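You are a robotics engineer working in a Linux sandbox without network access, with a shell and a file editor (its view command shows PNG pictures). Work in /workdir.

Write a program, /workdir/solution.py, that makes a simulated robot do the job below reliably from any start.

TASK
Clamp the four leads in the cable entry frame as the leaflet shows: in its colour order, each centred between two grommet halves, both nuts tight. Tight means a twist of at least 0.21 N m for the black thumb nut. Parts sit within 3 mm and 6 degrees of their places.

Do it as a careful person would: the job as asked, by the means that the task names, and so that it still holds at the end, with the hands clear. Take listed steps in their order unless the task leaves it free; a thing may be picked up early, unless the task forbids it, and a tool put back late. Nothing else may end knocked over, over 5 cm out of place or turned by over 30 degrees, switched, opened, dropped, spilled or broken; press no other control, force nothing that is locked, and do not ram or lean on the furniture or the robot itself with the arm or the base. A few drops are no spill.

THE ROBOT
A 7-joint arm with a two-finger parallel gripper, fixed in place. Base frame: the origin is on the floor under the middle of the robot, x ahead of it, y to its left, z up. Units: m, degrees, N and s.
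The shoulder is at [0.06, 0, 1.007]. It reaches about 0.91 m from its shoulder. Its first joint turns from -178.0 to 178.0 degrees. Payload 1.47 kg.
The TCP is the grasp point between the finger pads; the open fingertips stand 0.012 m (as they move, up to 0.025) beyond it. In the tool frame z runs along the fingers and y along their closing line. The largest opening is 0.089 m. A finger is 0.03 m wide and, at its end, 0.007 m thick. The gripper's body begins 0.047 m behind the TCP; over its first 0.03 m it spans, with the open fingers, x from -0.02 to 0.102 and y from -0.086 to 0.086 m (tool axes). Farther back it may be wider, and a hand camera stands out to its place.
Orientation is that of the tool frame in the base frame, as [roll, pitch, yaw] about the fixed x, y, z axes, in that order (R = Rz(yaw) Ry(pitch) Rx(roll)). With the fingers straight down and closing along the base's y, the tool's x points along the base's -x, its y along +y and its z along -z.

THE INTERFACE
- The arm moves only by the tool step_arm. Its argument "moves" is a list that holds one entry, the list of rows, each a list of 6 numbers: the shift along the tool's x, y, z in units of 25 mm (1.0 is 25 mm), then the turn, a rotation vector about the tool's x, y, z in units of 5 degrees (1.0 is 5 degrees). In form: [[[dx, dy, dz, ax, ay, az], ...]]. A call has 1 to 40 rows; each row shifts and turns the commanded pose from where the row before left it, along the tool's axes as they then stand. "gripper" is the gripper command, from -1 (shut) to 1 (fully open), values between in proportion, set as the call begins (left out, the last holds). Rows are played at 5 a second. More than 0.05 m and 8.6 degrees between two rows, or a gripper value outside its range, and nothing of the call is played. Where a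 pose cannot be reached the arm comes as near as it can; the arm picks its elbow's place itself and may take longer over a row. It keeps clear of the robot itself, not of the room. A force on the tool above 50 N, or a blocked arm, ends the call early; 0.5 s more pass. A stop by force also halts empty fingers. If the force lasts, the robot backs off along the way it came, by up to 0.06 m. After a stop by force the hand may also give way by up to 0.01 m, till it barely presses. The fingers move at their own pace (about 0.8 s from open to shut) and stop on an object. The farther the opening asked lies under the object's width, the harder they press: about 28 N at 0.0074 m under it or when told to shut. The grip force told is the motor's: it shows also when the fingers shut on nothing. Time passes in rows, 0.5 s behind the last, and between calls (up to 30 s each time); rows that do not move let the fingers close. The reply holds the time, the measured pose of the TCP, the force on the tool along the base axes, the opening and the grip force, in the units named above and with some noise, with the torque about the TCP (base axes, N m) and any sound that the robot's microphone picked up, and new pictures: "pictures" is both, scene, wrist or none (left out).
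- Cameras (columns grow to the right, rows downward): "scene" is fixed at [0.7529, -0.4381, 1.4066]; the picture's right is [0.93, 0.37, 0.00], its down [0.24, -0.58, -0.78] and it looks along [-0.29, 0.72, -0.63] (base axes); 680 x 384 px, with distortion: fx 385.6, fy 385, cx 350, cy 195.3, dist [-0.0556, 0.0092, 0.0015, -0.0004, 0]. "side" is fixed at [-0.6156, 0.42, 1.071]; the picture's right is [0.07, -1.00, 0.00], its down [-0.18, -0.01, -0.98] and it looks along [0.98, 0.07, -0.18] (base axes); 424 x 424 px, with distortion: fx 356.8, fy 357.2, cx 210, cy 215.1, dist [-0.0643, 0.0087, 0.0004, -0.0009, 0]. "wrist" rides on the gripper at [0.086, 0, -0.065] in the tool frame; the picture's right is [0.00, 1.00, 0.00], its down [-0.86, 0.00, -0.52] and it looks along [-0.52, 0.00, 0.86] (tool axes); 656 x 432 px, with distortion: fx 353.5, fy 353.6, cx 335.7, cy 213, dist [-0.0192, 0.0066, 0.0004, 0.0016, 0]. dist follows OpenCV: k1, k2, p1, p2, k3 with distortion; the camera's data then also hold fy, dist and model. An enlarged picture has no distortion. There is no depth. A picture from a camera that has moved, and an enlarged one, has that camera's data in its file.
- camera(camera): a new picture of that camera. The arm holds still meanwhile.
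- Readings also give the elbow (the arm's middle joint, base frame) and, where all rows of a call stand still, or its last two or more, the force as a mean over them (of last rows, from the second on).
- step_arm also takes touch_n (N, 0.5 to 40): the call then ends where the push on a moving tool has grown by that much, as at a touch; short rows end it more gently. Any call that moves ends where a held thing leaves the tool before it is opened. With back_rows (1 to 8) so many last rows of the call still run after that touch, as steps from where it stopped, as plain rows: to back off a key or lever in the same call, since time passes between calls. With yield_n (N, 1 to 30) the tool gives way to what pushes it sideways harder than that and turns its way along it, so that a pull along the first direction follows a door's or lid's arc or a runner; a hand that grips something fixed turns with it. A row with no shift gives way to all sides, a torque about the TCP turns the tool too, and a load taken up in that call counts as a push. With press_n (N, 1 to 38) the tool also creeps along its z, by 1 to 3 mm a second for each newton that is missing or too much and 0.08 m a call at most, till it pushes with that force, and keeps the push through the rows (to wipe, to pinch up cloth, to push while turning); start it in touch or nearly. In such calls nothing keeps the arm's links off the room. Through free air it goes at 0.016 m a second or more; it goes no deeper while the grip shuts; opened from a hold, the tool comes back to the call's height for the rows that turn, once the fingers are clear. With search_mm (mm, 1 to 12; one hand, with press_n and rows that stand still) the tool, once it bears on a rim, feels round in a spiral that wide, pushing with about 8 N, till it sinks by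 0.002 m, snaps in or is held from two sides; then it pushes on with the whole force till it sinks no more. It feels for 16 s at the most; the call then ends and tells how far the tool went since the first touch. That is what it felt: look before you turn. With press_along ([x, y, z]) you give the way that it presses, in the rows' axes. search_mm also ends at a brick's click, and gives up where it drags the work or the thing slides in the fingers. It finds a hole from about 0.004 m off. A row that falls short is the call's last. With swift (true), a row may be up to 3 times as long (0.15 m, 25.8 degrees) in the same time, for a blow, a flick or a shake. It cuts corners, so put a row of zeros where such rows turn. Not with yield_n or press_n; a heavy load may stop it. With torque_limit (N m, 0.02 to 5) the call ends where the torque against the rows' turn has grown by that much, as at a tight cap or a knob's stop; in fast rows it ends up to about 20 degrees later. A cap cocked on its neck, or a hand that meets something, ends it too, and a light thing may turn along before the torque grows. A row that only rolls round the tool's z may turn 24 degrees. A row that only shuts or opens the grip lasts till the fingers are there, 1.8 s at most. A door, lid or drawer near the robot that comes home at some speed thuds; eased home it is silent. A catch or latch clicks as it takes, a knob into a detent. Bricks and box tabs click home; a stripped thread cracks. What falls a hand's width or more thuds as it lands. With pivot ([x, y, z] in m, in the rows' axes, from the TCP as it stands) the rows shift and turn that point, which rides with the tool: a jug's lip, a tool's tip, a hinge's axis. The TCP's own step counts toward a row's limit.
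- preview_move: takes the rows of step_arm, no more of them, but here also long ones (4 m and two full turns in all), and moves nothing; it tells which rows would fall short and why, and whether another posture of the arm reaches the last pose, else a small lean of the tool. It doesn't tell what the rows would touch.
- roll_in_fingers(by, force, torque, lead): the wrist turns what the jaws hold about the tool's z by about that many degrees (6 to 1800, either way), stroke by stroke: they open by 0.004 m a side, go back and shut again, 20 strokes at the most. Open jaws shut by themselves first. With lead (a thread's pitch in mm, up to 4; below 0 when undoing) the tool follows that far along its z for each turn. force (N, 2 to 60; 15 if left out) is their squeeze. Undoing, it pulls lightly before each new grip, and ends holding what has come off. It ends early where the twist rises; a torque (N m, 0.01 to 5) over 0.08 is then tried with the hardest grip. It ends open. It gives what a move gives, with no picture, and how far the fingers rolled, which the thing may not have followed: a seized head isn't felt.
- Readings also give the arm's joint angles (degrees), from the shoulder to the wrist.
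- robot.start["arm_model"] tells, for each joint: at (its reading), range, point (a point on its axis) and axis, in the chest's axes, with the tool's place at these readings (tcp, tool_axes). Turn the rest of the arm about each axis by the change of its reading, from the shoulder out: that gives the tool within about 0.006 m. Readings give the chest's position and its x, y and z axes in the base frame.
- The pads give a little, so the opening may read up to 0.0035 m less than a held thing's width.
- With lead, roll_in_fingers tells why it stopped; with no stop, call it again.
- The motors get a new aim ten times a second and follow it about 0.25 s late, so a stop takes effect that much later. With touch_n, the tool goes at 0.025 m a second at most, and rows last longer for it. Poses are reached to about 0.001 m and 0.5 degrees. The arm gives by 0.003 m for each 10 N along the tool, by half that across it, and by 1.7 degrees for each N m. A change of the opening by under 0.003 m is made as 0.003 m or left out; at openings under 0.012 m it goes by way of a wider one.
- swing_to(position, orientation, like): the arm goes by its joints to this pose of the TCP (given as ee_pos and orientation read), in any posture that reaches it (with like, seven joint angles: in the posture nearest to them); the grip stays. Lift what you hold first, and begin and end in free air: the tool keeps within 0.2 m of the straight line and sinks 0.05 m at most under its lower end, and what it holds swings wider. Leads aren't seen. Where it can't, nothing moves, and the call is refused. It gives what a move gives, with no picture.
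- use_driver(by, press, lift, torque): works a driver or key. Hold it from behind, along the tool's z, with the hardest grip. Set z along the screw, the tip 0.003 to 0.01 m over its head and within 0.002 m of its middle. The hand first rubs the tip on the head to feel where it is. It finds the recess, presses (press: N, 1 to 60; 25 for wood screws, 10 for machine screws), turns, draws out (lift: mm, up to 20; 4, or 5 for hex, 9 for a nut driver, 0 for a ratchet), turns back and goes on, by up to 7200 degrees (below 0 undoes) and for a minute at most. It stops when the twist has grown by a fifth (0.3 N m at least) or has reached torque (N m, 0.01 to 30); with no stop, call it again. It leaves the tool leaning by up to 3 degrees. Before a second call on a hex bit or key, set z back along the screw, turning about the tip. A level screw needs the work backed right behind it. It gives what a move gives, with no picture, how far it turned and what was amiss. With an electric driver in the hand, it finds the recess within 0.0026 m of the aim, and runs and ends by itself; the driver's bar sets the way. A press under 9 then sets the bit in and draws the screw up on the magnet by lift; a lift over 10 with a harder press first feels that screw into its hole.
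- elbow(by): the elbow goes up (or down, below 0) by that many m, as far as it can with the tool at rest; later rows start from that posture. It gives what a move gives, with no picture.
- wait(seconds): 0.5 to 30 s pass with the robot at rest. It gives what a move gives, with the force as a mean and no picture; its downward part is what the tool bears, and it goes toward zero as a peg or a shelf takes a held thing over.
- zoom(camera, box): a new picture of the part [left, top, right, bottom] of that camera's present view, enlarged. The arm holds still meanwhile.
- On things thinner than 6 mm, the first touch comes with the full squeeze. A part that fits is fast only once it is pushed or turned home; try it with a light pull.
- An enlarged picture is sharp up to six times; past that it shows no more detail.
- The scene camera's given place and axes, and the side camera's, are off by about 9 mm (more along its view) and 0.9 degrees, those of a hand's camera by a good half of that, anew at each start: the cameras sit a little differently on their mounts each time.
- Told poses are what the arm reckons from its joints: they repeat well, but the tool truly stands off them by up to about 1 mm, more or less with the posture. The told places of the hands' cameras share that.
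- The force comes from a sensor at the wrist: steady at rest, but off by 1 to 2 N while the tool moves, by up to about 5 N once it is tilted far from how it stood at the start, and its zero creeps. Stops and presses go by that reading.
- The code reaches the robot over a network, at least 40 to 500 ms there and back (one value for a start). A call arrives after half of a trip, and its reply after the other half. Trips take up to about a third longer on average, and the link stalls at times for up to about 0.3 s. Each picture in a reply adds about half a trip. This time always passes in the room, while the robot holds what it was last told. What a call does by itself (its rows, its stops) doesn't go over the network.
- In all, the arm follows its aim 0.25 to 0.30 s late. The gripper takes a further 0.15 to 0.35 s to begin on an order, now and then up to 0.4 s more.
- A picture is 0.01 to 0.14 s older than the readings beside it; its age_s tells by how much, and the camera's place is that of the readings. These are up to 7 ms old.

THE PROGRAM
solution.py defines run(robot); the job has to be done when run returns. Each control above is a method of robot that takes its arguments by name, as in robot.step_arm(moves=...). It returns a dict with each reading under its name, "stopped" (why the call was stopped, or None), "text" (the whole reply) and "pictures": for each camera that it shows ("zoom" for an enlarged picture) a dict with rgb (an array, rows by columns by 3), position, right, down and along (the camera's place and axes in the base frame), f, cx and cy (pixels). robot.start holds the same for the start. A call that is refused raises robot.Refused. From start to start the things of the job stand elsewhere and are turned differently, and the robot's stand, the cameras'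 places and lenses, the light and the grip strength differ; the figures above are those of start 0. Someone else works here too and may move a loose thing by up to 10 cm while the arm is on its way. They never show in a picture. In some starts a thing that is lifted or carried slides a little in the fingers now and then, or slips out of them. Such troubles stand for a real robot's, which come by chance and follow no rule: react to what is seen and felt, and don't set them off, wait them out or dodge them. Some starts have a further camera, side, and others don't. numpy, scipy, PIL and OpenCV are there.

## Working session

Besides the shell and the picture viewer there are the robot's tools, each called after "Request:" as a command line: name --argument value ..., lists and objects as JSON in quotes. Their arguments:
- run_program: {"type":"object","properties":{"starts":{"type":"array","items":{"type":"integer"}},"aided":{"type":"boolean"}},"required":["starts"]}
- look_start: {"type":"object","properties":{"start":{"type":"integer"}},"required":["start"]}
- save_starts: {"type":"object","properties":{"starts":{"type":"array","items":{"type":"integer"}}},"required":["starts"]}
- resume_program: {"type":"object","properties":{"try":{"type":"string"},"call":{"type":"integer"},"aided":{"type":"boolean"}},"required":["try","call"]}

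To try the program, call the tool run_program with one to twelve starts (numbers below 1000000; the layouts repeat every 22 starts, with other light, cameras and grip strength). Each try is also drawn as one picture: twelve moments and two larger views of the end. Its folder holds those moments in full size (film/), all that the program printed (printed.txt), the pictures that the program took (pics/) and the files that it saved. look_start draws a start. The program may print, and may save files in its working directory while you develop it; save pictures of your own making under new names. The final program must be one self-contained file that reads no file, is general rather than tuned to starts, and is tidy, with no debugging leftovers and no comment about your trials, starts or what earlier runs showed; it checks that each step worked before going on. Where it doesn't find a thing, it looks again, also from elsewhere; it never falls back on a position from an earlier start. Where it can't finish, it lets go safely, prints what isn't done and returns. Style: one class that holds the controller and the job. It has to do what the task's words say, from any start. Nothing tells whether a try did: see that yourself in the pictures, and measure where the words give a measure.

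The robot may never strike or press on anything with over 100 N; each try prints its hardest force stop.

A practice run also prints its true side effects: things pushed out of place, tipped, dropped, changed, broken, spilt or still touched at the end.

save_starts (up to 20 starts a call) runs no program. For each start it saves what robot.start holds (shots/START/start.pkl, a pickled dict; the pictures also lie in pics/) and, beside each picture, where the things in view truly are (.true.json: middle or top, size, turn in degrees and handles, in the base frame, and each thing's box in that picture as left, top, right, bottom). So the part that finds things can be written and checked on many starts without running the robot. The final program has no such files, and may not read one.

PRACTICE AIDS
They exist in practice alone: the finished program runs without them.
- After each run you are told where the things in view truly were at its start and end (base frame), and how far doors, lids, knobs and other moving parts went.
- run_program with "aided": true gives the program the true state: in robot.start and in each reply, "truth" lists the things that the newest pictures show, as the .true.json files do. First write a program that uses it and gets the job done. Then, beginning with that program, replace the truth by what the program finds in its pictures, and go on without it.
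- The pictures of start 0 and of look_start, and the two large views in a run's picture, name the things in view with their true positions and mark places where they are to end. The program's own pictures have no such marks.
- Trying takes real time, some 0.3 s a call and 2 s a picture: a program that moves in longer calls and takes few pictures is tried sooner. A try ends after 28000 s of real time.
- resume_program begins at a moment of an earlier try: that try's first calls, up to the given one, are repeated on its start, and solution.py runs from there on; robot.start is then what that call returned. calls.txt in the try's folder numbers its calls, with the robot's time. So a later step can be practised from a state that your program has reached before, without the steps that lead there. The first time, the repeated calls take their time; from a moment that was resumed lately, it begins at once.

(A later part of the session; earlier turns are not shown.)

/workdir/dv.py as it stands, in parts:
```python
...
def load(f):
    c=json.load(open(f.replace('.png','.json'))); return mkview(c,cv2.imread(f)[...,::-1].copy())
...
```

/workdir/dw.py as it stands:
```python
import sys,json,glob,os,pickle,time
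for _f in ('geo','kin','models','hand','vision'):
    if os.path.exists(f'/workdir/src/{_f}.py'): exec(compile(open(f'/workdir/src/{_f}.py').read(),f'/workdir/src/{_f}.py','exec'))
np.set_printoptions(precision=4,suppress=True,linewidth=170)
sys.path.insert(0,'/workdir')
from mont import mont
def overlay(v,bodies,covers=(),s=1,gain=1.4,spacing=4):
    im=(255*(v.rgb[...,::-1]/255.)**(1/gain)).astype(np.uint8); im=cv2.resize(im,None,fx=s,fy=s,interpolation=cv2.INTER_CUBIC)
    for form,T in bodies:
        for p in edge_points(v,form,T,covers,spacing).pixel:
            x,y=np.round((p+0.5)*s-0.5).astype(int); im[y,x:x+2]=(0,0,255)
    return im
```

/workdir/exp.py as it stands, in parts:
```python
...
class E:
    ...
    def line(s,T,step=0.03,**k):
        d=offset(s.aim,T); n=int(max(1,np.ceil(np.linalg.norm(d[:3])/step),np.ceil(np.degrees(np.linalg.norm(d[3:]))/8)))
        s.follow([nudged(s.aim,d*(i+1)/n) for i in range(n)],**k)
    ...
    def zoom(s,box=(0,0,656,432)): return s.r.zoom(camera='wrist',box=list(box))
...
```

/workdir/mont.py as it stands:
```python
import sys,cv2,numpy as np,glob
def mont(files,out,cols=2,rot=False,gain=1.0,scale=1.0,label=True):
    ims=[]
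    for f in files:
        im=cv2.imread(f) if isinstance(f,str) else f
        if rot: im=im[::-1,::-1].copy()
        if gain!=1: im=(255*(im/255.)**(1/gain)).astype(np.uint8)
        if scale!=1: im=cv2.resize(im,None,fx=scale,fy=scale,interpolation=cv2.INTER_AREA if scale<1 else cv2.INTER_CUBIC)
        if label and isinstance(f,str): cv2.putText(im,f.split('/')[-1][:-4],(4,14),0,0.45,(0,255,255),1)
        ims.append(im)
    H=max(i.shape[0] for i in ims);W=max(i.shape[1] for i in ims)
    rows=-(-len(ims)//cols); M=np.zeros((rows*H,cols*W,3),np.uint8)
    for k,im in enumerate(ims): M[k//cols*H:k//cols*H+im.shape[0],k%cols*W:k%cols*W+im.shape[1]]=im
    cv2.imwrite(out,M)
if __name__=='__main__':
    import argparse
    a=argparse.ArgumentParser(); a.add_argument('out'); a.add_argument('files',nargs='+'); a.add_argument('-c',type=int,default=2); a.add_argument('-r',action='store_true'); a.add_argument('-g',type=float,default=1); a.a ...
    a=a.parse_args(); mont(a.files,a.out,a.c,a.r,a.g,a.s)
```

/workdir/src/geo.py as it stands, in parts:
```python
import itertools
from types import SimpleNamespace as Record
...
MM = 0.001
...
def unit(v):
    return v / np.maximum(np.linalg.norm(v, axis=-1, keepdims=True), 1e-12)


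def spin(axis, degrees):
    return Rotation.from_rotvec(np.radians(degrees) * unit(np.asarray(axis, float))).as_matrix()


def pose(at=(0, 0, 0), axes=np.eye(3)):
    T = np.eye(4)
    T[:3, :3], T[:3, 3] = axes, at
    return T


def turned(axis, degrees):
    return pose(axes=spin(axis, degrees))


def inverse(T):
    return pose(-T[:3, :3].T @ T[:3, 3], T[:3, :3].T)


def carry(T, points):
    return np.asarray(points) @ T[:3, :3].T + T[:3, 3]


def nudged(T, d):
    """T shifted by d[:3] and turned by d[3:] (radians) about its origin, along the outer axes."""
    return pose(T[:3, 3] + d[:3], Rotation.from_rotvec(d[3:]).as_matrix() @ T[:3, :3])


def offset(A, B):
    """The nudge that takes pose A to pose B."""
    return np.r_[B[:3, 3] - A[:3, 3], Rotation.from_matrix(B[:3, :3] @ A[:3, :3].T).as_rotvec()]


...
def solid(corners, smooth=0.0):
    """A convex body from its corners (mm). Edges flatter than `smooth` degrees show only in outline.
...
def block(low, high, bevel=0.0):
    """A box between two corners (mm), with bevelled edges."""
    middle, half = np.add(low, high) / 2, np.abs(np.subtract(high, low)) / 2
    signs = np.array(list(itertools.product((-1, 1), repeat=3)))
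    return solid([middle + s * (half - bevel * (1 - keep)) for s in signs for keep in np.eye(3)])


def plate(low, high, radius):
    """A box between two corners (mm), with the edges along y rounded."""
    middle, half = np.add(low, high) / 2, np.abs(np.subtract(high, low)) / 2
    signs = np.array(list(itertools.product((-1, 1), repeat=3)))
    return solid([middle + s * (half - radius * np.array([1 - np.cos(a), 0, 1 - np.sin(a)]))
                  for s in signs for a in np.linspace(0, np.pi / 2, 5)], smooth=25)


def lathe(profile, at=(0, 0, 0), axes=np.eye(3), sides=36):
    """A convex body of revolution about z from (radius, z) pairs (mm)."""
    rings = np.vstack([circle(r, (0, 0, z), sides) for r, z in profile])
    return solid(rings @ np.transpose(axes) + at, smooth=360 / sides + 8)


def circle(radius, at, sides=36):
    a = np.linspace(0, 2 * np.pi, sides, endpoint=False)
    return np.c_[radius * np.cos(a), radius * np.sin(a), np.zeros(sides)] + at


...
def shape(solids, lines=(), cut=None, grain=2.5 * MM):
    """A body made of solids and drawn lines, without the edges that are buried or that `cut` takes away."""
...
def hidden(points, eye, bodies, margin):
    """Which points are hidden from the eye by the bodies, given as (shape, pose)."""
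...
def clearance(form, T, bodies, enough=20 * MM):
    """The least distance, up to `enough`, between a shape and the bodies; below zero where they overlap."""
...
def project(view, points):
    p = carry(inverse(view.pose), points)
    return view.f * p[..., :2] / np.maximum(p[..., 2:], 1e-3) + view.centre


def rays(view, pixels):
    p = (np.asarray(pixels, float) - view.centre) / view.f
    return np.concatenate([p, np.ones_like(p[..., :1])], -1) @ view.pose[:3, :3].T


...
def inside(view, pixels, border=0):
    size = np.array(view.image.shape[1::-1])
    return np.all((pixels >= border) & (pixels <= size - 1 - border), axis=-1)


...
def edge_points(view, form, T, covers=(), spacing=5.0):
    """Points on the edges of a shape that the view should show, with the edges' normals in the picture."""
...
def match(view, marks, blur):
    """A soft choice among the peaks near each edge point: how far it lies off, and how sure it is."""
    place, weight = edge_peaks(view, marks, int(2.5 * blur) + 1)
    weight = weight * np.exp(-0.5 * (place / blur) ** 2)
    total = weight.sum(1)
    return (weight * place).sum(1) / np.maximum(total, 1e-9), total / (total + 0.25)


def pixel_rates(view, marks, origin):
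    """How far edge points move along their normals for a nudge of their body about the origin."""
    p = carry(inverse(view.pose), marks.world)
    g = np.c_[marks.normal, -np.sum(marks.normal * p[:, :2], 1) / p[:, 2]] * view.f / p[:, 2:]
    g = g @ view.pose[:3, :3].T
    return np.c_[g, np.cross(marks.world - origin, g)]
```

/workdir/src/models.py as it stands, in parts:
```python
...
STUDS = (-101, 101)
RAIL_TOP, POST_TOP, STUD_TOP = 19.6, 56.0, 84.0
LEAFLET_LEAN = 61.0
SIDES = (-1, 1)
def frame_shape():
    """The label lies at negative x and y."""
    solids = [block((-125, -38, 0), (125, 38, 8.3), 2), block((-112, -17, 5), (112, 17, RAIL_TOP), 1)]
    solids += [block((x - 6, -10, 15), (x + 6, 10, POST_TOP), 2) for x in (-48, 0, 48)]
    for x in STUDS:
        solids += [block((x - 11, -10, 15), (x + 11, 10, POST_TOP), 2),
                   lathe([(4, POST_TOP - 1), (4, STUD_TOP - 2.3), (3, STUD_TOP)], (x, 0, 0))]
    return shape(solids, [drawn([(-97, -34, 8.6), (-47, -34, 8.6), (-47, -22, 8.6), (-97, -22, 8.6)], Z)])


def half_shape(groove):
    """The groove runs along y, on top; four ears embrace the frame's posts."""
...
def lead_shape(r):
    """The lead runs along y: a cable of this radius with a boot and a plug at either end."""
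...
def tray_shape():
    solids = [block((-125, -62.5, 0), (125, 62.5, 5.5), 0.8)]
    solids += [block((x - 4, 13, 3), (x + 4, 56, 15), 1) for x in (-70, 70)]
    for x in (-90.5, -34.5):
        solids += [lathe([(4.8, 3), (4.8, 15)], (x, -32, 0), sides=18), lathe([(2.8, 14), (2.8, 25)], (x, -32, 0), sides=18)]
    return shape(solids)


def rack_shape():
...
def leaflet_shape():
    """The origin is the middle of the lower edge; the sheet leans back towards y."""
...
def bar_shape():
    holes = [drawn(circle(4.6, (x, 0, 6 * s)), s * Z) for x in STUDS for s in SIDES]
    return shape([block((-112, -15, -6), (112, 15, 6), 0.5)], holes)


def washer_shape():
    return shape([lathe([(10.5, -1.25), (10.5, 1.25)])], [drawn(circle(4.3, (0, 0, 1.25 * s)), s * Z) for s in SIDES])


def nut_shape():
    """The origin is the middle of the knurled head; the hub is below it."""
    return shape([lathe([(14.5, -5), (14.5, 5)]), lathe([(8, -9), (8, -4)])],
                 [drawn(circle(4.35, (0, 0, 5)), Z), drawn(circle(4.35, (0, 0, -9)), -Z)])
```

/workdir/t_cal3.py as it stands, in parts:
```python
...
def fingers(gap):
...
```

View /workdir/tmp/a.png

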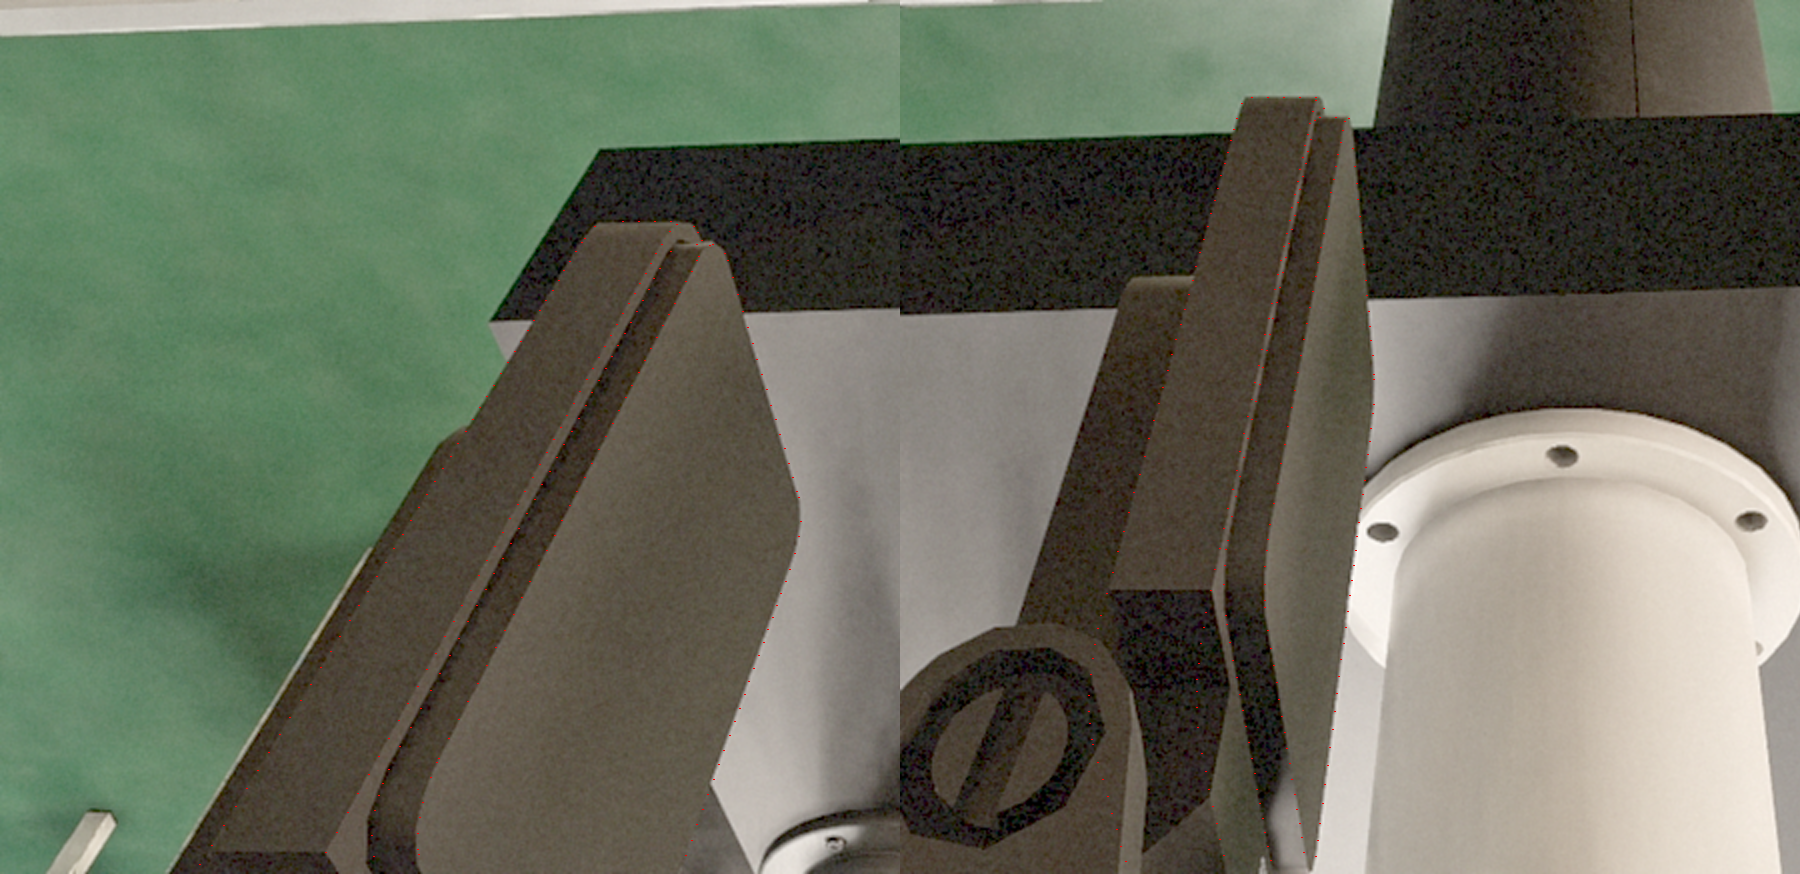

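```bash
cd /workdir
sed -i 's/RAIL_TOP, POST_TOP, STUD_TOP = 19.6, 56.0, 84.0/RAIL_TOP, POST_TOP, STUD_TOP = 20.0, 56.0, 84.0/; s/(125, 38, 8.3), 2)/(125, 38, 8.55), 2)/; s/8\.6)/8.8)/g' src/models.py
sed -i 's/^import itertools/import functools\nimport itertools/' src/geo.py
cat > src/hand.py <<'EOF'


# ---------------------------------------------------------------- the hand (mm, in the tool's axes)

OPEN = 89 * MM
CAMERA = pose((0.086, 0, -0.065), spin(Y, -31.15) @ np.column_stack([Y, -X, Z]))


def fingertip(gap):
    """How far the fingertips stand beyond the TCP at this opening."""
    return (np.sqrt(55 ** 2 - (gap / MM / 2 - 9) ** 2) - 29.75) * MM


def finger_shape(gap):
    """The pads and the ends of the fingers, exact enough to calibrate the camera on."""
    g, tip = gap / MM / 2, fingertip(gap) / MM
    solids = [plate((-15.9, s * (g + 2.05), tip - 45), (15.9, s * (g + 7.05), tip), 3.8) for s in SIDES]
    solids += [plate((-14.8, s * g, tip - 38.5), (14.8, s * (g + 2.04), tip - 1.25), 3.15) for s in SIDES]
    return shape(solids, cut=lambda p: (p[:, 2] < tip - 29) & (np.abs(p[:, 1]) > g + 0.5))


@functools.cache
def jaw_shape(millimetres):
    """The room that the fingers and their links take up."""
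    g, tip = millimetres / 2, fingertip(millimetres * MM) / MM
    solids = []
    for s in SIDES:
        solids += [plate((-16, s * g, tip - 42), (16, s * (g + 7), tip), 3.8),
                   block((-9, s * (g + 6), tip - 40), (9, s * (g + 13.5), tip - 12)),
                   solid([(a * x, s * y, z) for a in SIDES for x, z, ys in
                          ((14, tip - 29, (g + 5, g + 22)), (20, -47, (g, g + 42)), (20, -80, (5, g + 42))) for y in ys])]
    return shape(solids)


@functools.cache
def wrist_shape():
    """The room that the hand's body, its camera and the wrist take up."""
    return shape([block((-20, -45, -80), (20, 45, -47)), block((-42, -52, -175), (42, 52, -77), 8),
                  block((68, -24, -95), (106, 24, -45), 6), block((30, -20, -160), (95, 20, -85), 6),
                  block((-72, -22, -170), (-30, 22, -105), 4), lathe([(50, -340), (50, -160)], sides=12)], grain=8 * MM)


def jaws(gap):
    return jaw_shape(round(gap / MM))
EOF
cat > src/vision.py <<'EOF'


# ---------------------------------------------------------------- seeing

# Each tint's log ratios of red and of blue to green and its log brightness, all against the bench's,
# then their spreads.
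TINTS = {
    "bench": (0.0, 0.0, -0.1, 0.035, 0.07, 0.45),
    "grey": (-0.09, 0.2, -0.3, 0.04, 0.06, 0.5),
    "paper": (-0.02, 0.17, 0.15, 0.04, 0.06, 0.3),
    "slate": (-0.22, 0.38, -0.6, 0.07, 0.09, 0.5),
    "blue": (-0.8, 1.0, -0.9, 0.3, 0.3, 0.5),
    "black": (-0.02, 0.15, -1.8, 0.12, 0.18, 0.35),
    "brass": (0.22, -0.85, -0.6, 0.1, 0.3, 0.45),
    "yellow": (0.15, -1.2, -0.2, 0.1, 0.3, 0.45),
    "orange": (0.75, -0.6, -0.3, 0.2, 0.3, 0.45),
    "green": (-1.2, -0.55, -0.8, 0.4, 0.25, 0.5),
}


def make_view(picture, position, mount, gap):
    """A picture of the wrist camera, taken with the TCP at this position."""
    axes = Rotation.from_matrix(np.column_stack([picture[k] for k in ("right", "down", "along")])).as_matrix()
    tool = pose(position, axes @ CAMERA[:3, :3].T)
    rgb = np.asarray(picture["rgb"], np.float32)
    return Record(rgb=rgb, image=cv2.GaussianBlur(16 * np.sqrt(rgb + 4), (0, 0), 0.7), tool=tool, pose=tool @ mount,
                  f=picture["f"], centre=np.array([picture["cx"], picture["cy"]]) - 0.5, covers=[(jaws(gap), tool)])


def hue_and_light(rgb):
    logs = np.log(cv2.GaussianBlur(rgb, (0, 0), 0.7) + 6)
    return logs[..., ::2] - logs[..., 1:2], logs.mean(2)


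def bench_hue(pictures):
    """The commonest pale warm hue."""
    hues = np.vstack([hue[light > 4] for hue, light in (hue_and_light(rgb[::3, ::3]) for rgb in pictures)])
    counts, red, blue = np.histogram2d(*hues.T, bins=60, range=((-0.1, 0.3), (-0.6, -0.08)))
    i, j = np.unravel_index(cv2.GaussianBlur(counts, (0, 0), 2).argmax(), counts.shape)
    return np.array([red[i:i + 2].mean(), blue[j:j + 2].mean()], np.float32)


def add_tints(view, bench):
    """Gives the view, for each tint, a map of how likely each pixel is to have it."""
    hue, light = hue_and_light(view.rgb)
    hue = hue - bench
    plain = np.linalg.norm(hue, axis=2) < 0.07
    plain &= light > np.percentile(light, 90) - 0.8
    light = light - (np.median(light[plain]) if plain.mean() > 0.02 else np.percentile(light, 90))
    view.features = np.dstack([hue, light])
    odds = {name: (1 + np.sum(((view.features - np.float32(t[:3])) / np.float32(t[3:])) ** 2, 2) / 6) ** -4.5
            / float(np.prod(t[3:])) ** 0.5 for name, t in TINTS.items()}
    total = sum(odds.values()) + 0.002
    view.tints = {name: odds[name] / total for name in odds}
    view.tints["grey"] = view.tints["paper"] = view.tints["white"] = view.tints["grey"] + view.tints["paper"]
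    view.tints["brass"] = view.tints["yellow"] = view.tints["brass"] + view.tints["yellow"]
    return view


def silhouette(view, bodies, grow=0):
    """The pixels that the bodies take up, and those within `grow` pixels of them."""
    mask = np.zeros(view.image.shape[:2], np.uint8)
    for form, T in bodies:
        for s in form.solids:
            pixels = np.clip(project(view, carry(T, s.corners)), -4000, 4000)
            hull = cv2.convexHull(np.round(8 * pixels).astype(np.int32))
            cv2.fillConvexPoly(mask, hull, 1, shift=3)
            if grow:
                cv2.polylines(mask, [hull], True, 1, 2 * int(grow), shift=3)
    return mask > 0


def scale(view, T):
    """Pixels for each mm at the place of T."""
    return view.f * MM / np.linalg.norm(T[:3, 3] - view.pose[:3, 3])


def fit(views, form, T, spread, blurs, covers=(), axes=np.eye(3)):
    """The pose near T at which the shape's edges lie best on those in the views.

    `spread` tells how far off T may be (mm and degrees, along `axes`). `blurs` (mm) narrow the choice of
    edges round by round. Each of several views may stand off its told place a little."""
    basis = np.kron(np.eye(2), axes)
    prior = basis @ np.diag(np.r_[np.multiply(spread[:3], MM), np.radians(spread[3:])] ** -2.0) @ basis.T
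    firmness = (0.5 * MM if len(views) > 1 else 1e-6) ** -2
    shifts, guess = np.zeros((len(views), 3)), T
    for blur in blurs:
        H, g, terms = prior.copy(), prior @ offset(T, guess), []
        for view, shift in zip(views, shifts):
            U = pose(shift) @ T
            pixels = max(blur * scale(view, T), 1.0)
            marks = edge_points(view, form, U, covers, max(3.0, min(pixels, 8.0)))
            gap, sure = match(view, marks, pixels)
            J = pixel_rates(view, marks, U[:3, 3])
            weighted = J.T * sure / (1 + pixels ** 2 / 2)
            A, b = weighted @ J, weighted @ gap * 1.3
            K, c = np.linalg.inv(A[:3, :3] + firmness * np.eye(3)), b[:3] - firmness * shift
            H += A - A[:, :3] @ K @ A[:3]
            g += b - A[:, :3] @ K @ c
            terms.append((K, c, A[:3]))
        step = np.linalg.solve(H, g)
        for shift, (K, c, A) in zip(shifts, terms):
            shift += K @ (c - A @ step)
        T = nudged(T, step)
    return T


def support(views, form, T, covers=(), blur=0.4):
    """The share of the shape's edges that the views bear out, and how many points were looked at."""
    sure = np.concatenate([match(v, edge_points(v, form, T, covers, 3.0), max(blur * scale(v, T), 1.0))[1]
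                           for v in views])
    return sure.sum() / (len(sure) + 5), len(sure)


def fill(views, form, T, tint, covers=()):
    """How much of the shape's silhouette has the tint, less how much of the strip around it has."""
    totals = np.zeros((2, 2))
    for view in views:
        free = ~silhouette(view, [*covers, *view.covers], 1)
        body = silhouette(view, [(form, T)])
        strip = silhouette(view, [(form, T)], 2 + 3 * scale(view, T)) & ~silhouette(view, [(form, T)], 1)
        for total, part in zip(totals, (body & free, strip & free)):
            total += view.tints[tint][part].sum(), part.sum()
    share = totals[:, 0] / (totals[:, 1] + 10)
    return share[0] - 0.7 * share[1]


def plan_view(views, tints, low, size, cell, z, covers):
    """Maps of the tints on the level z, from the corner `low` on, without what the bodies cover."""
    level = np.array([[cell, 0, low[0]], [0, cell, low[1]], [0, 0, z]])
    sums = np.zeros((size[1], size[0], len(tints) + 1), np.float32)
    for view in views:
        K = np.array([[view.f, 0, view.centre[0]], [0, view.f, view.centre[1]], [0, 0, 1]])
        to_picture = K @ view.pose[:3, :3].T @ (level - np.outer(view.pose[:3, 3], Z))
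        rows, columns = np.indices(view.image.shape[:2], np.float32)
        steep = np.maximum(-unit(rays(view, np.dstack([columns, rows])[::8, ::8]))[..., 2], 0) ** 8
        weight = cv2.resize(steep.astype(np.float32), view.image.shape[1::-1]) * ~silhouette(view, view.covers, 2)
        free = ~silhouette(view, covers, 1)
        layers = np.dstack([view.tints[t] * weight * free for t in tints] + [weight * (0.02 + 0.98 * free)])
        sums += cv2.warpPerspective(layers.astype(np.float32), to_picture, size,
                                    flags=cv2.INTER_LINEAR | cv2.WARP_INVERSE_MAP)
    return {t: sums[..., i] / (sums[..., -1] + 1e-4) for i, t in enumerate(tints)}


def sightings(views, marks, headings, cell, z, middle, reach, covers, most):
    """The level poses within reach of the middle at which a pattern of tints shows best.

    The marks are (tint, weight, points in mm); the first one's tint has to show at the pattern's centre."""
    margin = max(np.linalg.norm(points, axis=1).max() for _, _, points in marks) * MM + 2 * cell
    low, n = middle[:2] - reach - margin, int(2 * (reach + margin) / cell) + 2
    maps = plan_view(views, list({tint: 0 for tint, _, _ in marks}), low, (n, n), cell, z, covers)
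    rows, columns = np.nonzero(cv2.dilate(maps[marks[0][0]], np.ones((5, 5), np.uint8)) > 0.4)
    places = low + cell * np.c_[columns, rows]
    near = np.linalg.norm(places - middle[:2], axis=1) < reach
    places, index = places[near], (rows * n + columns)[near]
    scores = np.zeros((len(index), len(headings)), np.float32)
    for k, yaw in enumerate(headings):
        for tint, weight, points in marks:
            steps = np.round(points @ spin(Z, yaw)[:2, :2].T * MM / cell).astype(int) @ [1, n]
            scores[:, k] += weight * maps[tint].ravel()[index[:, None] + steps].mean(1)
    found, best = [], scores.max(1, initial=0)
    while len(found) < most and best.max(initial=0) > 0.25:
        i = best.argmax()
        found.append((best[i], pose((*places[i], z), spin(Z, headings[scores[i].argmax()]))))
        best[np.linalg.norm(places - places[i], axis=1) < max(18 * MM, margin / 3)] = 0
    return found


def patch(x, y, step=6.0):
    """Points that fill the box between these pairs of bounds."""
    return np.array(list(itertools.product(*(np.linspace(*b, 2 + int((b[1] - b[0]) / step)) for b in (x, y)))))


def border(x, y, step=8.0):
    points = patch((-x, x), (-y, y), step)
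    return points[(np.abs(points) > [x - 0.1, y - 0.1]).any(1)]


def ring(radius):
    return circle(radius, (0, 0, 0), 14)[:, :2]


def calibrate(views):
    """The camera's true place on the hand, from pictures of the open fingers."""
    form = finger_shape(views[0].gap)
    fixed = [Record(**{**vars(view), "pose": CAMERA, "covers": []}) for view in views]
    T = np.eye(4)
    for spread, blurs in (((8, 8, 8, 0.01, 0.01, 0.01), (6, 6, 5, 4, 3, 2, 1.5)),
                          ((2, 2, 2, 1, 1, 1), (1, 1, 0.7, 0.5, 0.4, 0.3, 0.2, 0.2, 0.1, 0.1, 0.1))):
        T = fit(fixed, form, T, spread, blurs, slack=1e-6)
    return inverse(T) @ CAMERA, support(fixed, form, T, blur=0.15)[0]
EOF
python3 - <<'EOF'
s=open('/workdir/src/vision.py').read()
s=s.replace("def fit(views, form, T, spread, blurs, covers=(), axes=np.eye(3)):","def fit(views, form, T, spread, blurs, covers=(), axes=np.eye(3), slack=0.5 * MM):")
s=s.replace("firmness = (0.5 * MM if len(views) > 1 else 1e-6) ** -2","firmness = (slack if len(views) > 1 else 1e-6) ** -2")
s=s.replace("covers=[(jaws(gap), tool)])","gap=gap,\n                  covers=[(jaws(gap), tool)])")
open('/workdir/src/vision.py','w').write(s)
EOF
cat >> dw.py <<'EOF'
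def loadpic(f):
    c=json.load(open(f.replace('.png','.json'))); c['rgb']=cv2.imread(f)[...,::-1].copy(); return c
def asview(c,mount=None,gap=0.0888):
    A=np.c_[c['right'],c['down'],c['along']]
    return make_view(c,np.array(c['position'])-A@CAMERA[:3,:3].T@CAMERA[:3,3],CAMERA if mount is None else mount,gap)
def survey(s):
    cs=[loadpic(f) for f in sorted(glob.glob(glob.glob(f'runs/01[45]_start{s}')[0]+'/pics/*zoom.png'))]
    f=f'tmp/mount{s}.npy'
    if not os.path.exists(f):
        M,q=calibrate([asview(c) for c in cs[:10:2]]); np.save(f,M); print(s,'mount',(offset(CAMERA,M)*[1e3,1e3,1e3,57.3,57.3,57.3]).round(2),round(q,2))
    vs=[asview(c,np.load(f)) for c in cs]; h=bench_hue([v.rgb for v in vs])
    return [add_tints(v,h) for v in vs]
HEAD={s:(0 if s in (3,7,8,11,14,17,18,19) else 45) for s in range(22)}
EOF
python3 - <<'EOF'
from dw import *
print(CAMERA)
for s in (6,11,18,28):
    th,log=pickle.load(open(f'runs/017_start{s}/log.pk','rb'))
    vs=[make_view(z,o['ee_pos'],CAMERA,o['finger_gap']) for t,z,o in log[:2]]
    t=time.time(); M,q=calibrate(vs); M0=CAMERA@pose(CAMERA[:3,:3].T@[0,0,.001])@pickle.load(open('tmp/cal.pk','rb'))[s][0]
    print(s,(offset(M0,M)*[1e3,1e3,1e3,57.3,57.3,57.3]).round(2),round(q,2),round(time.time()-t,2))
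out=[]
pal={'bench':(150,190,210),'grey':(200,200,200),'slate':(200,130,90),'blue':(255,0,0),'black':(0,0,0),'brass':(0,200,255),'orange':(0,80,255),'green':(0,200,0)}
for s in range(22):
    vs=survey(s)
    if s in (0,5,11,14,17,20):
        v=vs[7]; out.append(sum(v.tints[k][...,None]*c for k,c in pal.items()).clip(0,255).astype(np.uint8))
mont(out,'tmp/a.png',3)
EOF
```

```text
[[ 0.     -0.8558 -0.5173  0.086 ]
 [ 1.      0.      0.      0.    ]
 [ 0.     -0.5173  0.8558 -0.065 ]
 [ 0.      0.      0.      1.    ]]
6 [-0.11  0.15  0.25  0.04 -0.02  0.3 ] 0.69 0.18
11 [ 0.06  0.44 -0.15  0.11  0.06  0.16] 0.65 0.12
18 [-0.22  0.31 -0.38  0.05  0.04  0.02] 0.69 0.12
28 [-0.34  0.01  0.46 -0.02  0.05  0.05] 0.7 0.12
0 mount [ 0.31  1.8   2.99 -0.05  0.22 -0.58] 0.65
1 mount [-3.94 -0.52  2.5  -0.08  0.53  0.03] 0.63
2 mount [-0.48 -1.21 10.   -0.6   0.28 -0.  ] 0.63
3 mount [-4.29  3.02 11.09  0.02  0.34 -0.13] 0.67
4 mount [ 2.64 -1.14  0.66  0.05 -0.23 -0.07] 0.53
5 mount [ 0.2   3.9  -1.93  0.31  0.22 -0.32] 0.66
6 mount [-3.4   0.57  1.2  -0.06  0.75  0.17] 0.66
7 mount [-1.2   2.77 -1.57  0.14 -0.19  0.28] 0.68
8 mount [-6.57  6.07  1.6   0.33  0.28  0.07] 0.66
9 mount [ 0.06 -1.19  2.69  0.35  0.2   0.28] 0.67
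10 mount [-0.54 -3.99  2.33  0.41  0.08 -0.31] 0.65
11 mount [-3.48 -5.59  7.08  0.42  0.02 -0.19] 0.65
12 mount [-1.48 -7.12 -0.43  0.38 -0.05  0.24] 0.64
13 mount [-2.51 -6.61 10.19  0.37 -0.01  0.13] 0.65
14 mount [-0.74 -4.4   2.36 -0.1   0.49  0.56] 0.66
15 mount [-2.77  2.05  2.83  0.04 -1.31  0.56] 0.45
16 mount [-5.55  4.09  8.46 -0.02  0.2  -0.36] 0.66
17 mount [ 9.93 -0.56 -3.03  0.27 -0.51  0.04] 0.69
18 mount [-1.38 -1.69  2.6   0.17 -0.12  0.27] 0.67
19 mount [-0.09  1.22  3.11 -0.18  0.35  0.03] 0.65
20 mount [0.85 3.42 0.45 0.02 0.23 0.4 ] 0.64
21 mount [-8.06  0.7  11.39  0.25  0.63  0.35] 0.66
```

View /workdir/tmp/a.png

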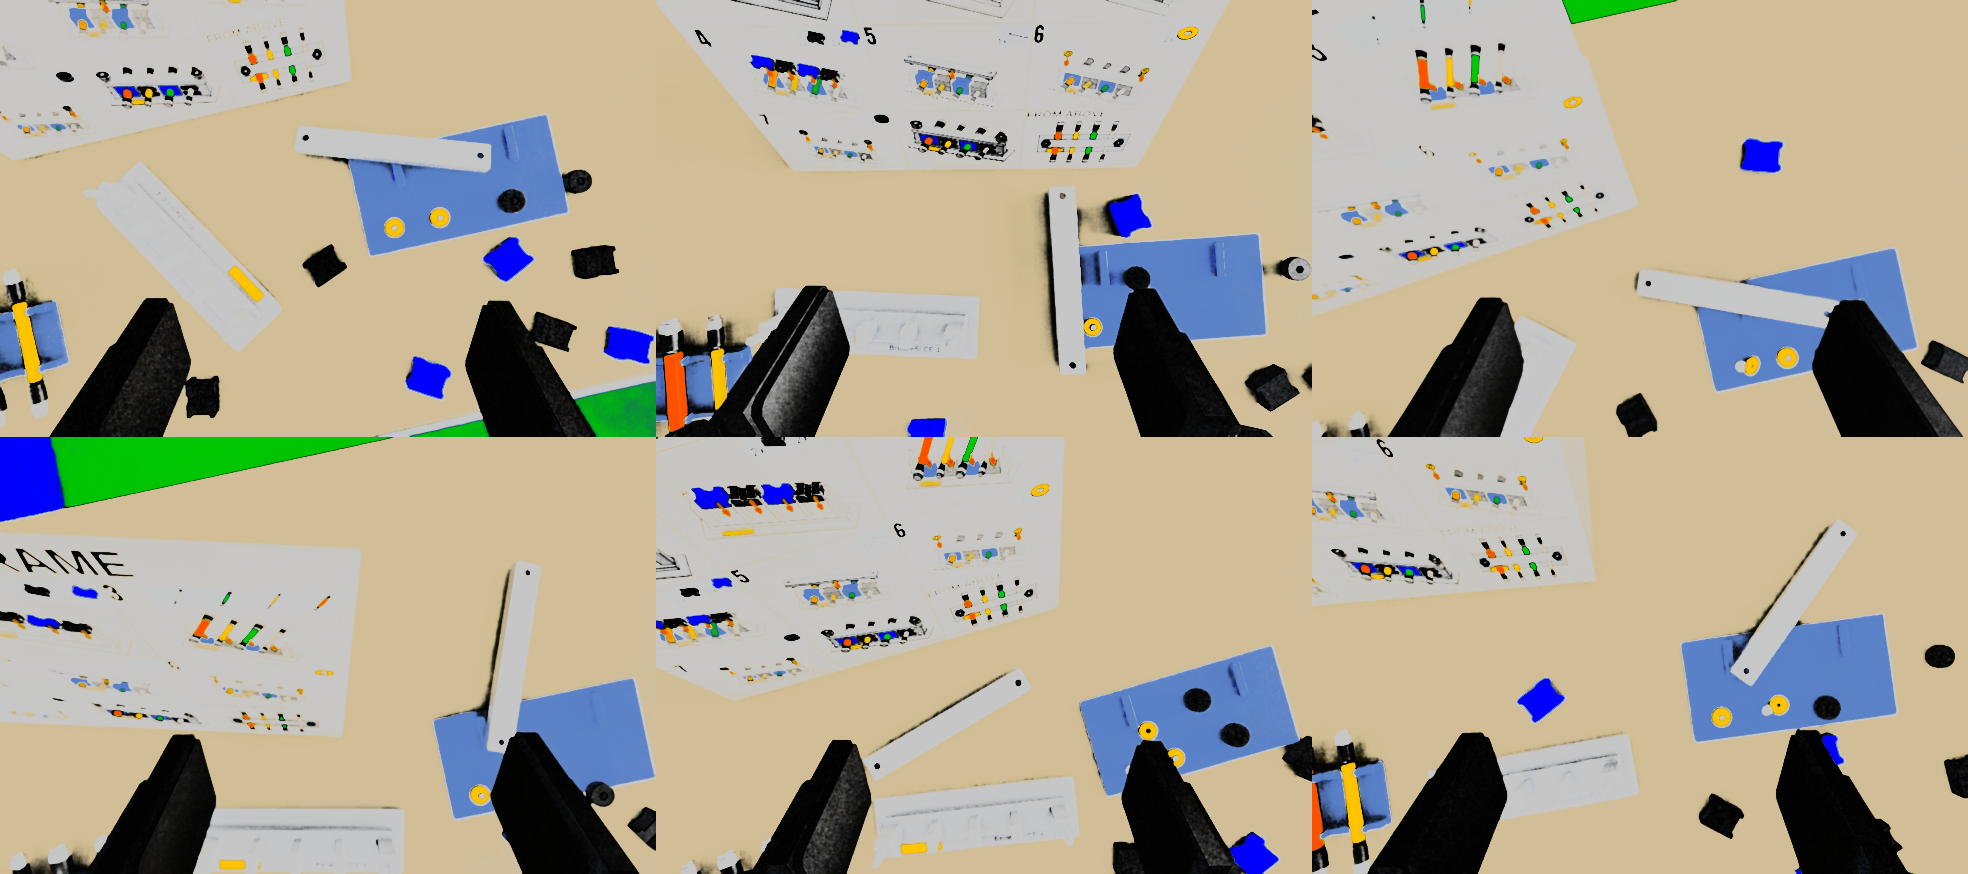

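```bash
cd /workdir && python3 - <<'EOF'
s=open('/workdir/src/vision.py').read()
a=s.index('def calibrate')
s=s[:a]+'''def calibrate(views):
    """The camera's true place on the hand, from pictures of the open fingers, and how well they bear it out."""
    form = finger_shape(views[0].gap)
    fixed = [Record(**{**vars(view), "pose": CAMERA, "covers": []}) for view in views]
    results = []
    for guess in itertools.product((0,), (-6, 0, 6), (-12, 0, 12)):
        T = pose(CAMERA[:3, :3] @ guess * MM)
        for spread, blurs in (((8, 8, 8, 0.01, 0.01, 0.01), (5, 5, 4, 3, 2, 1.5)),
                              ((2, 2, 2, 1, 1, 1), (1, 1, 0.7, 0.5, 0.4, 0.3, 0.2, 0.2, 0.1, 0.1, 0.1))):
            T = fit(fixed, form, T, spread, blurs, slack=1e-6)
        results.append((inverse(T) @ CAMERA, support(fixed, form, T, blur=0.15)[0]))
    return max(results, key=lambda result: result[1])


# ---------------------------------------------------------------- finding things

LEAD_COLOURS = ("orange", "yellow", "green", "white")
LEVEL, OVER, ACROSS = np.eye(4), turned(X, 180), turned(Z, 90)


def kind(role, forms, tint, count, marks, headings, cell, levels, rests, spread, tumbles=()):
    """How to know a kind of thing.

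    Its `marks` are sought at these headings, on a map with cells of this size, at these levels (mm) above the
    bench. `rests` are the ways it mostly lies and `tumbles` the other ways, each against the pattern's pose."""
    return Record(role=role, forms=forms, tint=tint, count=count, marks=[(tint, *m) if len(m) == 2 else m for m in marks],
                  headings=headings, cell=cell * MM, levels=np.multiply(levels, MM), rests=rests, spread=spread,
                  tumbles=tumbles)


@functools.cache
def catalogue():
    def lowered(mm, T=LEVEL):
        return pose((0, 0, -mm * MM)) @ T

    both_ways = [LEVEL, turned(Z, 180)]
    flat, loose = (6, 6, 3, 0.3, 0.3, 4), (6, 6, 8, 10, 10, 10)
    kinds = {
        "leaflet": kind("leaflet", [leaflet_shape()], "paper", 1,
                        [(1, patch((-200, 200), (4, 40), 20)), (-1, patch((-200, 200), (-14, -8), 20)),
                         (-0.5, np.array([(-226, 2), (226, 2), (-235, 8), (235, 8)]))],
                        range(0, 360, 3), 6, [2], [LEVEL], (15, 15, 2, 1, 0.3, 4)),
        "frame": kind("frame", [frame_shape()], "grey", 1,
                      [(1, patch((-118, 118), (-32, 32), 16)), (-0.7, border(134, 48, 16)),
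                       ("yellow", 0.5, patch((-90, -54), (-30, -26), 12))],
                      range(0, 360, 4), 4, [9], [lowered(9)], flat),
        "tray": kind("tray", [tray_shape()], "slate", 1,
                     [(1, patch((-118, 118), (-56, 56), 16)), (-0.7, border(133, 70, 16))],
                     range(0, 180, 4), 4, [5], [lowered(5, T) for T in both_ways], flat),
        "rack": kind("rack", [rack_shape()], "slate", 1,
                     [(1.4, patch((-95, 95), (-33, 33), 10)), (-0.7, border(108, 47, 12))],
                     range(0, 180, 4), 4, [10], [lowered(10)], flat),
        "bar": kind("bar", [bar_shape()], "grey", 1, [(1, patch((-106, 106), (-9, 9), 9)), (-0.8, border(121, 23, 12))],
                    range(0, 180, 3), 3, [14], [LEVEL], loose, [turned(X, 90)]),
        "washer": kind("washer", [washer_shape()], "brass", 2, [(1, ring(7)), (-1, ring(16))], [0], 1.5, [10],
                       [LEVEL], (5, 5, 6, 15, 15, 1), [turned(X, 35)]),
        "nut": kind("nut", [nut_shape()], "black", 2, [(1, np.vstack([ring(7), ring(12)])), (-1, ring(22))], [0], 2,
                    [13], [LEVEL], (5, 5, 6, 12, 12, 1), [OVER, turned(X, 90), turned(X, 25)]),
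    }
    for colour, groove in (("blue", 8.2), ("black", 5.6)):
        kinds[colour + " half"] = kind(
            "half", [half_shape(groove)], colour, 4, [(1, patch((-17, 17), (-14, 14))), (-0.8, border(28, 24))],
            range(0, 180, 10), 2, [9], [LEVEL, OVER, ACROSS, ACROSS @ OVER], (5, 5, 4, 6, 6, 12),
            [lowered(-8, turned(X, 90)), lowered(-12, turned(Y, 90))])
    forms = [lead_shape(7.5), lead_shape(5)]
    boots = np.vstack([patch((50 * s, 66 * s)[::s], (-3, 3)) for s in SIDES])
    for colour in LEAD_COLOURS:
        kinds[colour + " lead"] = kind(
            "lead", forms, colour, 1, [(0.7, patch((-38, 38), (-2, 2))), ("black", 0.5, boots),
                                       (-0.6, patch((-30, 30), (-15, 15), 31))],
            range(0, 180, 4), 2, [11, 24], [ACROSS], loose)
    return kinds


def body(thing):
    return thing.form, thing.T


def seeing(views, form, T, most=4):
    """The views that show the shape best."""
    points = carry(T, form.points[::max(1, len(form.points) // 40)])
    worth = []
    for view in views:
        eye = view.pose[:3, 3]
        seen = inside(view, project(view, points), 3) & ~hidden(points, eye, view.covers, 0)
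        worth.append(seen.mean() ** 2 * scale(view, T) * max(unit(eye - T[:3, 3])[2], 0) if seen.mean() > 0.2 else 0)
    return [views[i] for i in np.argsort(worth)[::-1][:most] if worth[i] > 0.15 * max(worth)]


def grade(views, sort, form, T, covers):
    """How well the views bear out a thing at this pose: above 1 it is surely there."""
    tinted = Record(solids=form.solids[:1]) if sort.role == "lead" else form
    return support(views, form, T, covers)[0] + fill(views, tinted, T, sort.tint, covers)


def nearby(bodies, form, T, margin=40 * MM):
    return [(f, U) for f, U in bodies if np.linalg.norm(U[:3, 3] - T[:3, 3]) < f.radius + form.radius + margin]


def best_pose(views, sort, guesses, known):
    """Of the guesses (shape, pose), the one that fits best: its grade, shape and fitted pose."""
    views = seeing(views, *guesses[0])
    if not views:
        return 0, *guesses[0]
    covers = nearby(known, *guesses[0])
    size = np.clip(guesses[0][0].radius / (60 * MM), 1, 2)
    for blurs, keep in ((size * np.array([3, 3, 2, 1.5, 1]), 4), ((1.5, 1, 0.7, 0.5, 0.4, 0.3, 0.3), 1)):
        guesses = [(form, fit(views, form, T, sort.spread, blurs, covers)) for form, T in guesses]
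        grades = [grade(views, sort, form, T, covers) for form, T in guesses]
        guesses = [guesses[i] for i in np.argsort(grades)[::-1][:keep]]
    return max(grades), *guesses[0]


def candidates(views, name, bench, middle, reach, known, count):
    """Things of this name that the views seem to show within reach of the middle."""
    sort = catalogue()[name]
    seen = [s for z in sort.levels for s in
            sightings(views, sort.marks, sort.headings, sort.cell, bench + z, middle, reach, known, count + 2)]
    seen.sort(key=lambda s: -s[0])
    found = []
    for strength, T in seen[:count + 2]:
        if strength > 0.55 * seen[0][0]:
            score, form, U = best_pose(views, sort, [(f, T @ r) for f in sort.forms for r in sort.rests], known)
            found.append(Record(name=name, role=sort.role, form=form, T=U, grade=score, strength=strength))
    return found
'''
open('/workdir/src/vision.py','w').write(s)
EOF
rm tmp/mount*.npy
cat > t_find.py <<'EOF'
from dw import *
res={}
for s in [int(a) for a in sys.argv[1:]] or range(22):
    vs=survey(s); t0=time.time(); things=[]; mid=np.array([0.06,0,0])+spin(Z,HEAD[s])@[0.5,0,0]; line=[]
    for group in (['leaflet'],['frame'],['tray'],['rack'],[c+' lead' for c in LEAD_COLOURS],['bar'],['blue half','black half','nut','washer']):
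        known=[body(t) for t in things if t.role not in('tray','rack') or group==['rack']]
        c=sorted((t for n in group for t in candidates(vs,n,0.74,mid,0.68,known,catalogue()[n].count)),key=lambda t:-t.grade); new=[]; rej=[]
        for t in c:
            if clearance(t.form,t.T,[body(o) for o in new])<-2*MM or any(np.linalg.norm(o.T[:3,3]-t.T[:3,3])<0.012 for o in new): 
                if not any(o.name==t.name and np.linalg.norm(o.T[:3,3]-t.T[:3,3])<0.012 for o in new): rej.append('~%s%.2f'%(t.name[:2],t.grade))
            elif sum(o.name==t.name for o in new)<catalogue()[t.name].count: new.append(t)
            else: rej.append('!%s%.2f'%(t.name[:2],t.grade))
        things+=new; line.append(' '.join('%s%.2f'%(t.name[0]+t.name[2],t.grade) for t in new)+(' ('+' '.join(sorted(rej,key=lambda r:r[-4:])[-2:])+')' if rej else ''))
    print(s,'%.0fs'%(time.time()-t0),'|'.join(line),'up',[int(sum(t.T[2,2]>0 for t in things if t.name==n)) for n in('blue half','black half')],flush=True)
    pickle.dump([(t.name,catalogue()[t.name].forms.index(t.form) if t.form is catalogue()[t.name].forms[0] else 1,t.T) for t in things],open(f'tmp/things{s}.pk','wb'))
EOF
python3 t_find.py 0 1 2 3 4 15
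```

```text
0 mount [ 0.31  1.8   2.99 -0.05  0.22 -0.58] 0.65
0 10s la1.48 (!le0.59 !le1.24)|fa1.56|ta1.39 (~tr0.86 ~tr0.90)|rc1.11 (~ra0.77 ~ra0.89)|ge1.60 yl1.60 oa1.60 wi1.58 (!gr0.67 !wh0.72)|br1.49 (~ba1.07 !ba1.23)|bu1.56 bu1.55 bu1.53 bu1.53 ba1.51 ba1.51 ba1.50 nt1.49 ba1.48 nt1.46 ws1.42 ws1.40 (!bl0.94 !bl0.98) up [2, 1]
1 mount [-3.93 -0.5   2.51 -0.08  0.52  0.04] 0.63
1 9s la1.45 (!le0.71 !le1.12)|fa1.53|ta1.38 (~tr0.84 ~tr1.02)|rc1.15 (~ra0.72 ~ra0.79)|yl1.62 ge1.62 oa1.61 wi1.59 (!wh0.74 !gr0.87)|br1.49 (~ba1.02 !ba1.10)|bu1.56 bu1.55 bu1.55 bu1.52 ba1.51 nt1.50 nt1.50 ba1.48 ba1.47 ba1.45 ws1.40 ws1.38 (!nu0.95 !bl1.00) up [2, 1]
2 mount [-0.48 -1.21 10.   -0.6   0.28 -0.  ] 0.63
2 9s la1.45 (!le0.78 !le1.15)|fa1.56|ta1.39 (~tr0.85 ~tr0.91)|rc0.98 (~ra0.58 ~ra0.60)|oa1.55 ge1.54 yl1.54 wi1.53 (!gr0.43 !wh0.61)|br1.46 (~ba0.89 ~ba0.96)|bu1.54 bu1.53 bu1.52 bu1.51 ba1.50 ba1.49 ba1.48 nt1.46 ws1.46 nt1.45 ba1.45 ws1.37 (!nu0.85 !bl1.01) up [2, 2]
3 mount [-4.29  3.02 11.08  0.02  0.34 -0.13] 0.67Traceback (most recent call last):
  File "/workdir/t_find.py", line 7, in <module>
    c=sorted((t for n in group for t in candidates(vs,n,0.74,mid,0.68,known,catalogue()[n].count)),key=lambda t:-t.grade); new=[]; rej=[]
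  File "/workdir/t_find.py", line 7, in <genexpr>
    c=sorted((t for n in group for t in candidates(vs,n,0.74,mid,0.68,known,catalogue()[n].count)),key=lambda t:-t.grade); new=[]; rej=[]
                                        ~~~~~~~~~~^^^^^^^^^^^^^^^^^^^^^^^^^^^^^^^^^^^^^^^^^^^^^^^
  File "/workdir/src/vision.py", line 306, in candidates
    score, form, U = best_pose(views, sort, [(f, T @ r) for f in sort.forms for r in sort.rests], known)
                     ~~~~~~~~~^^^^^^^^^^^^^^^^^^^^^^^^^^^^^^^^^^^^^^^^^^^^^^^^^^^^^^^^^^^^^^^^^^^^^^^^^^
  File "/workdir/src/vision.py", line 291, in best_pose
    guesses = [(form, fit(views, form, T, sort.spread, blurs, covers)) for form, T in guesses]
                      ~~~^^^^^^^^^^^^^^^^^^^^^^^^^^^^^^^^^^^^^^^^^^^^
  File "/workdir/src/vision.py", line 94, in fit
    gap, sure = match(view, marks, pixels)
                ~~~~~^^^^^^^^^^^^^^^^^^^^^
  File "/workdir/src/geo.py", line 263, in match
    place, weight = edge_peaks(view, marks, int(2.5 * blur) + 1)
                    ~~~~~~~~~~^^^^^^^^^^^^^^^^^^^^^^^^^^^^^^^^^^
  File "/workdir/src/geo.py", line 256, in edge_peaks
    peak &= mid > 0.35 * cv2.dilate(contrast, np.ones((1, 7), np.uint8))[:, 1:-1]
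                         ~~~~~~~~~~^^^^^^^^^^^^^^^^^^^^^^^^^^^^^^^^^^^^^
cv2.error: OpenCV(4.12.0) /io/opencv/modules/imgproc/src/morph.dispatch.cpp:1037: error: (-215:Assertion failed) !src.empty() in function 'dilate'
```

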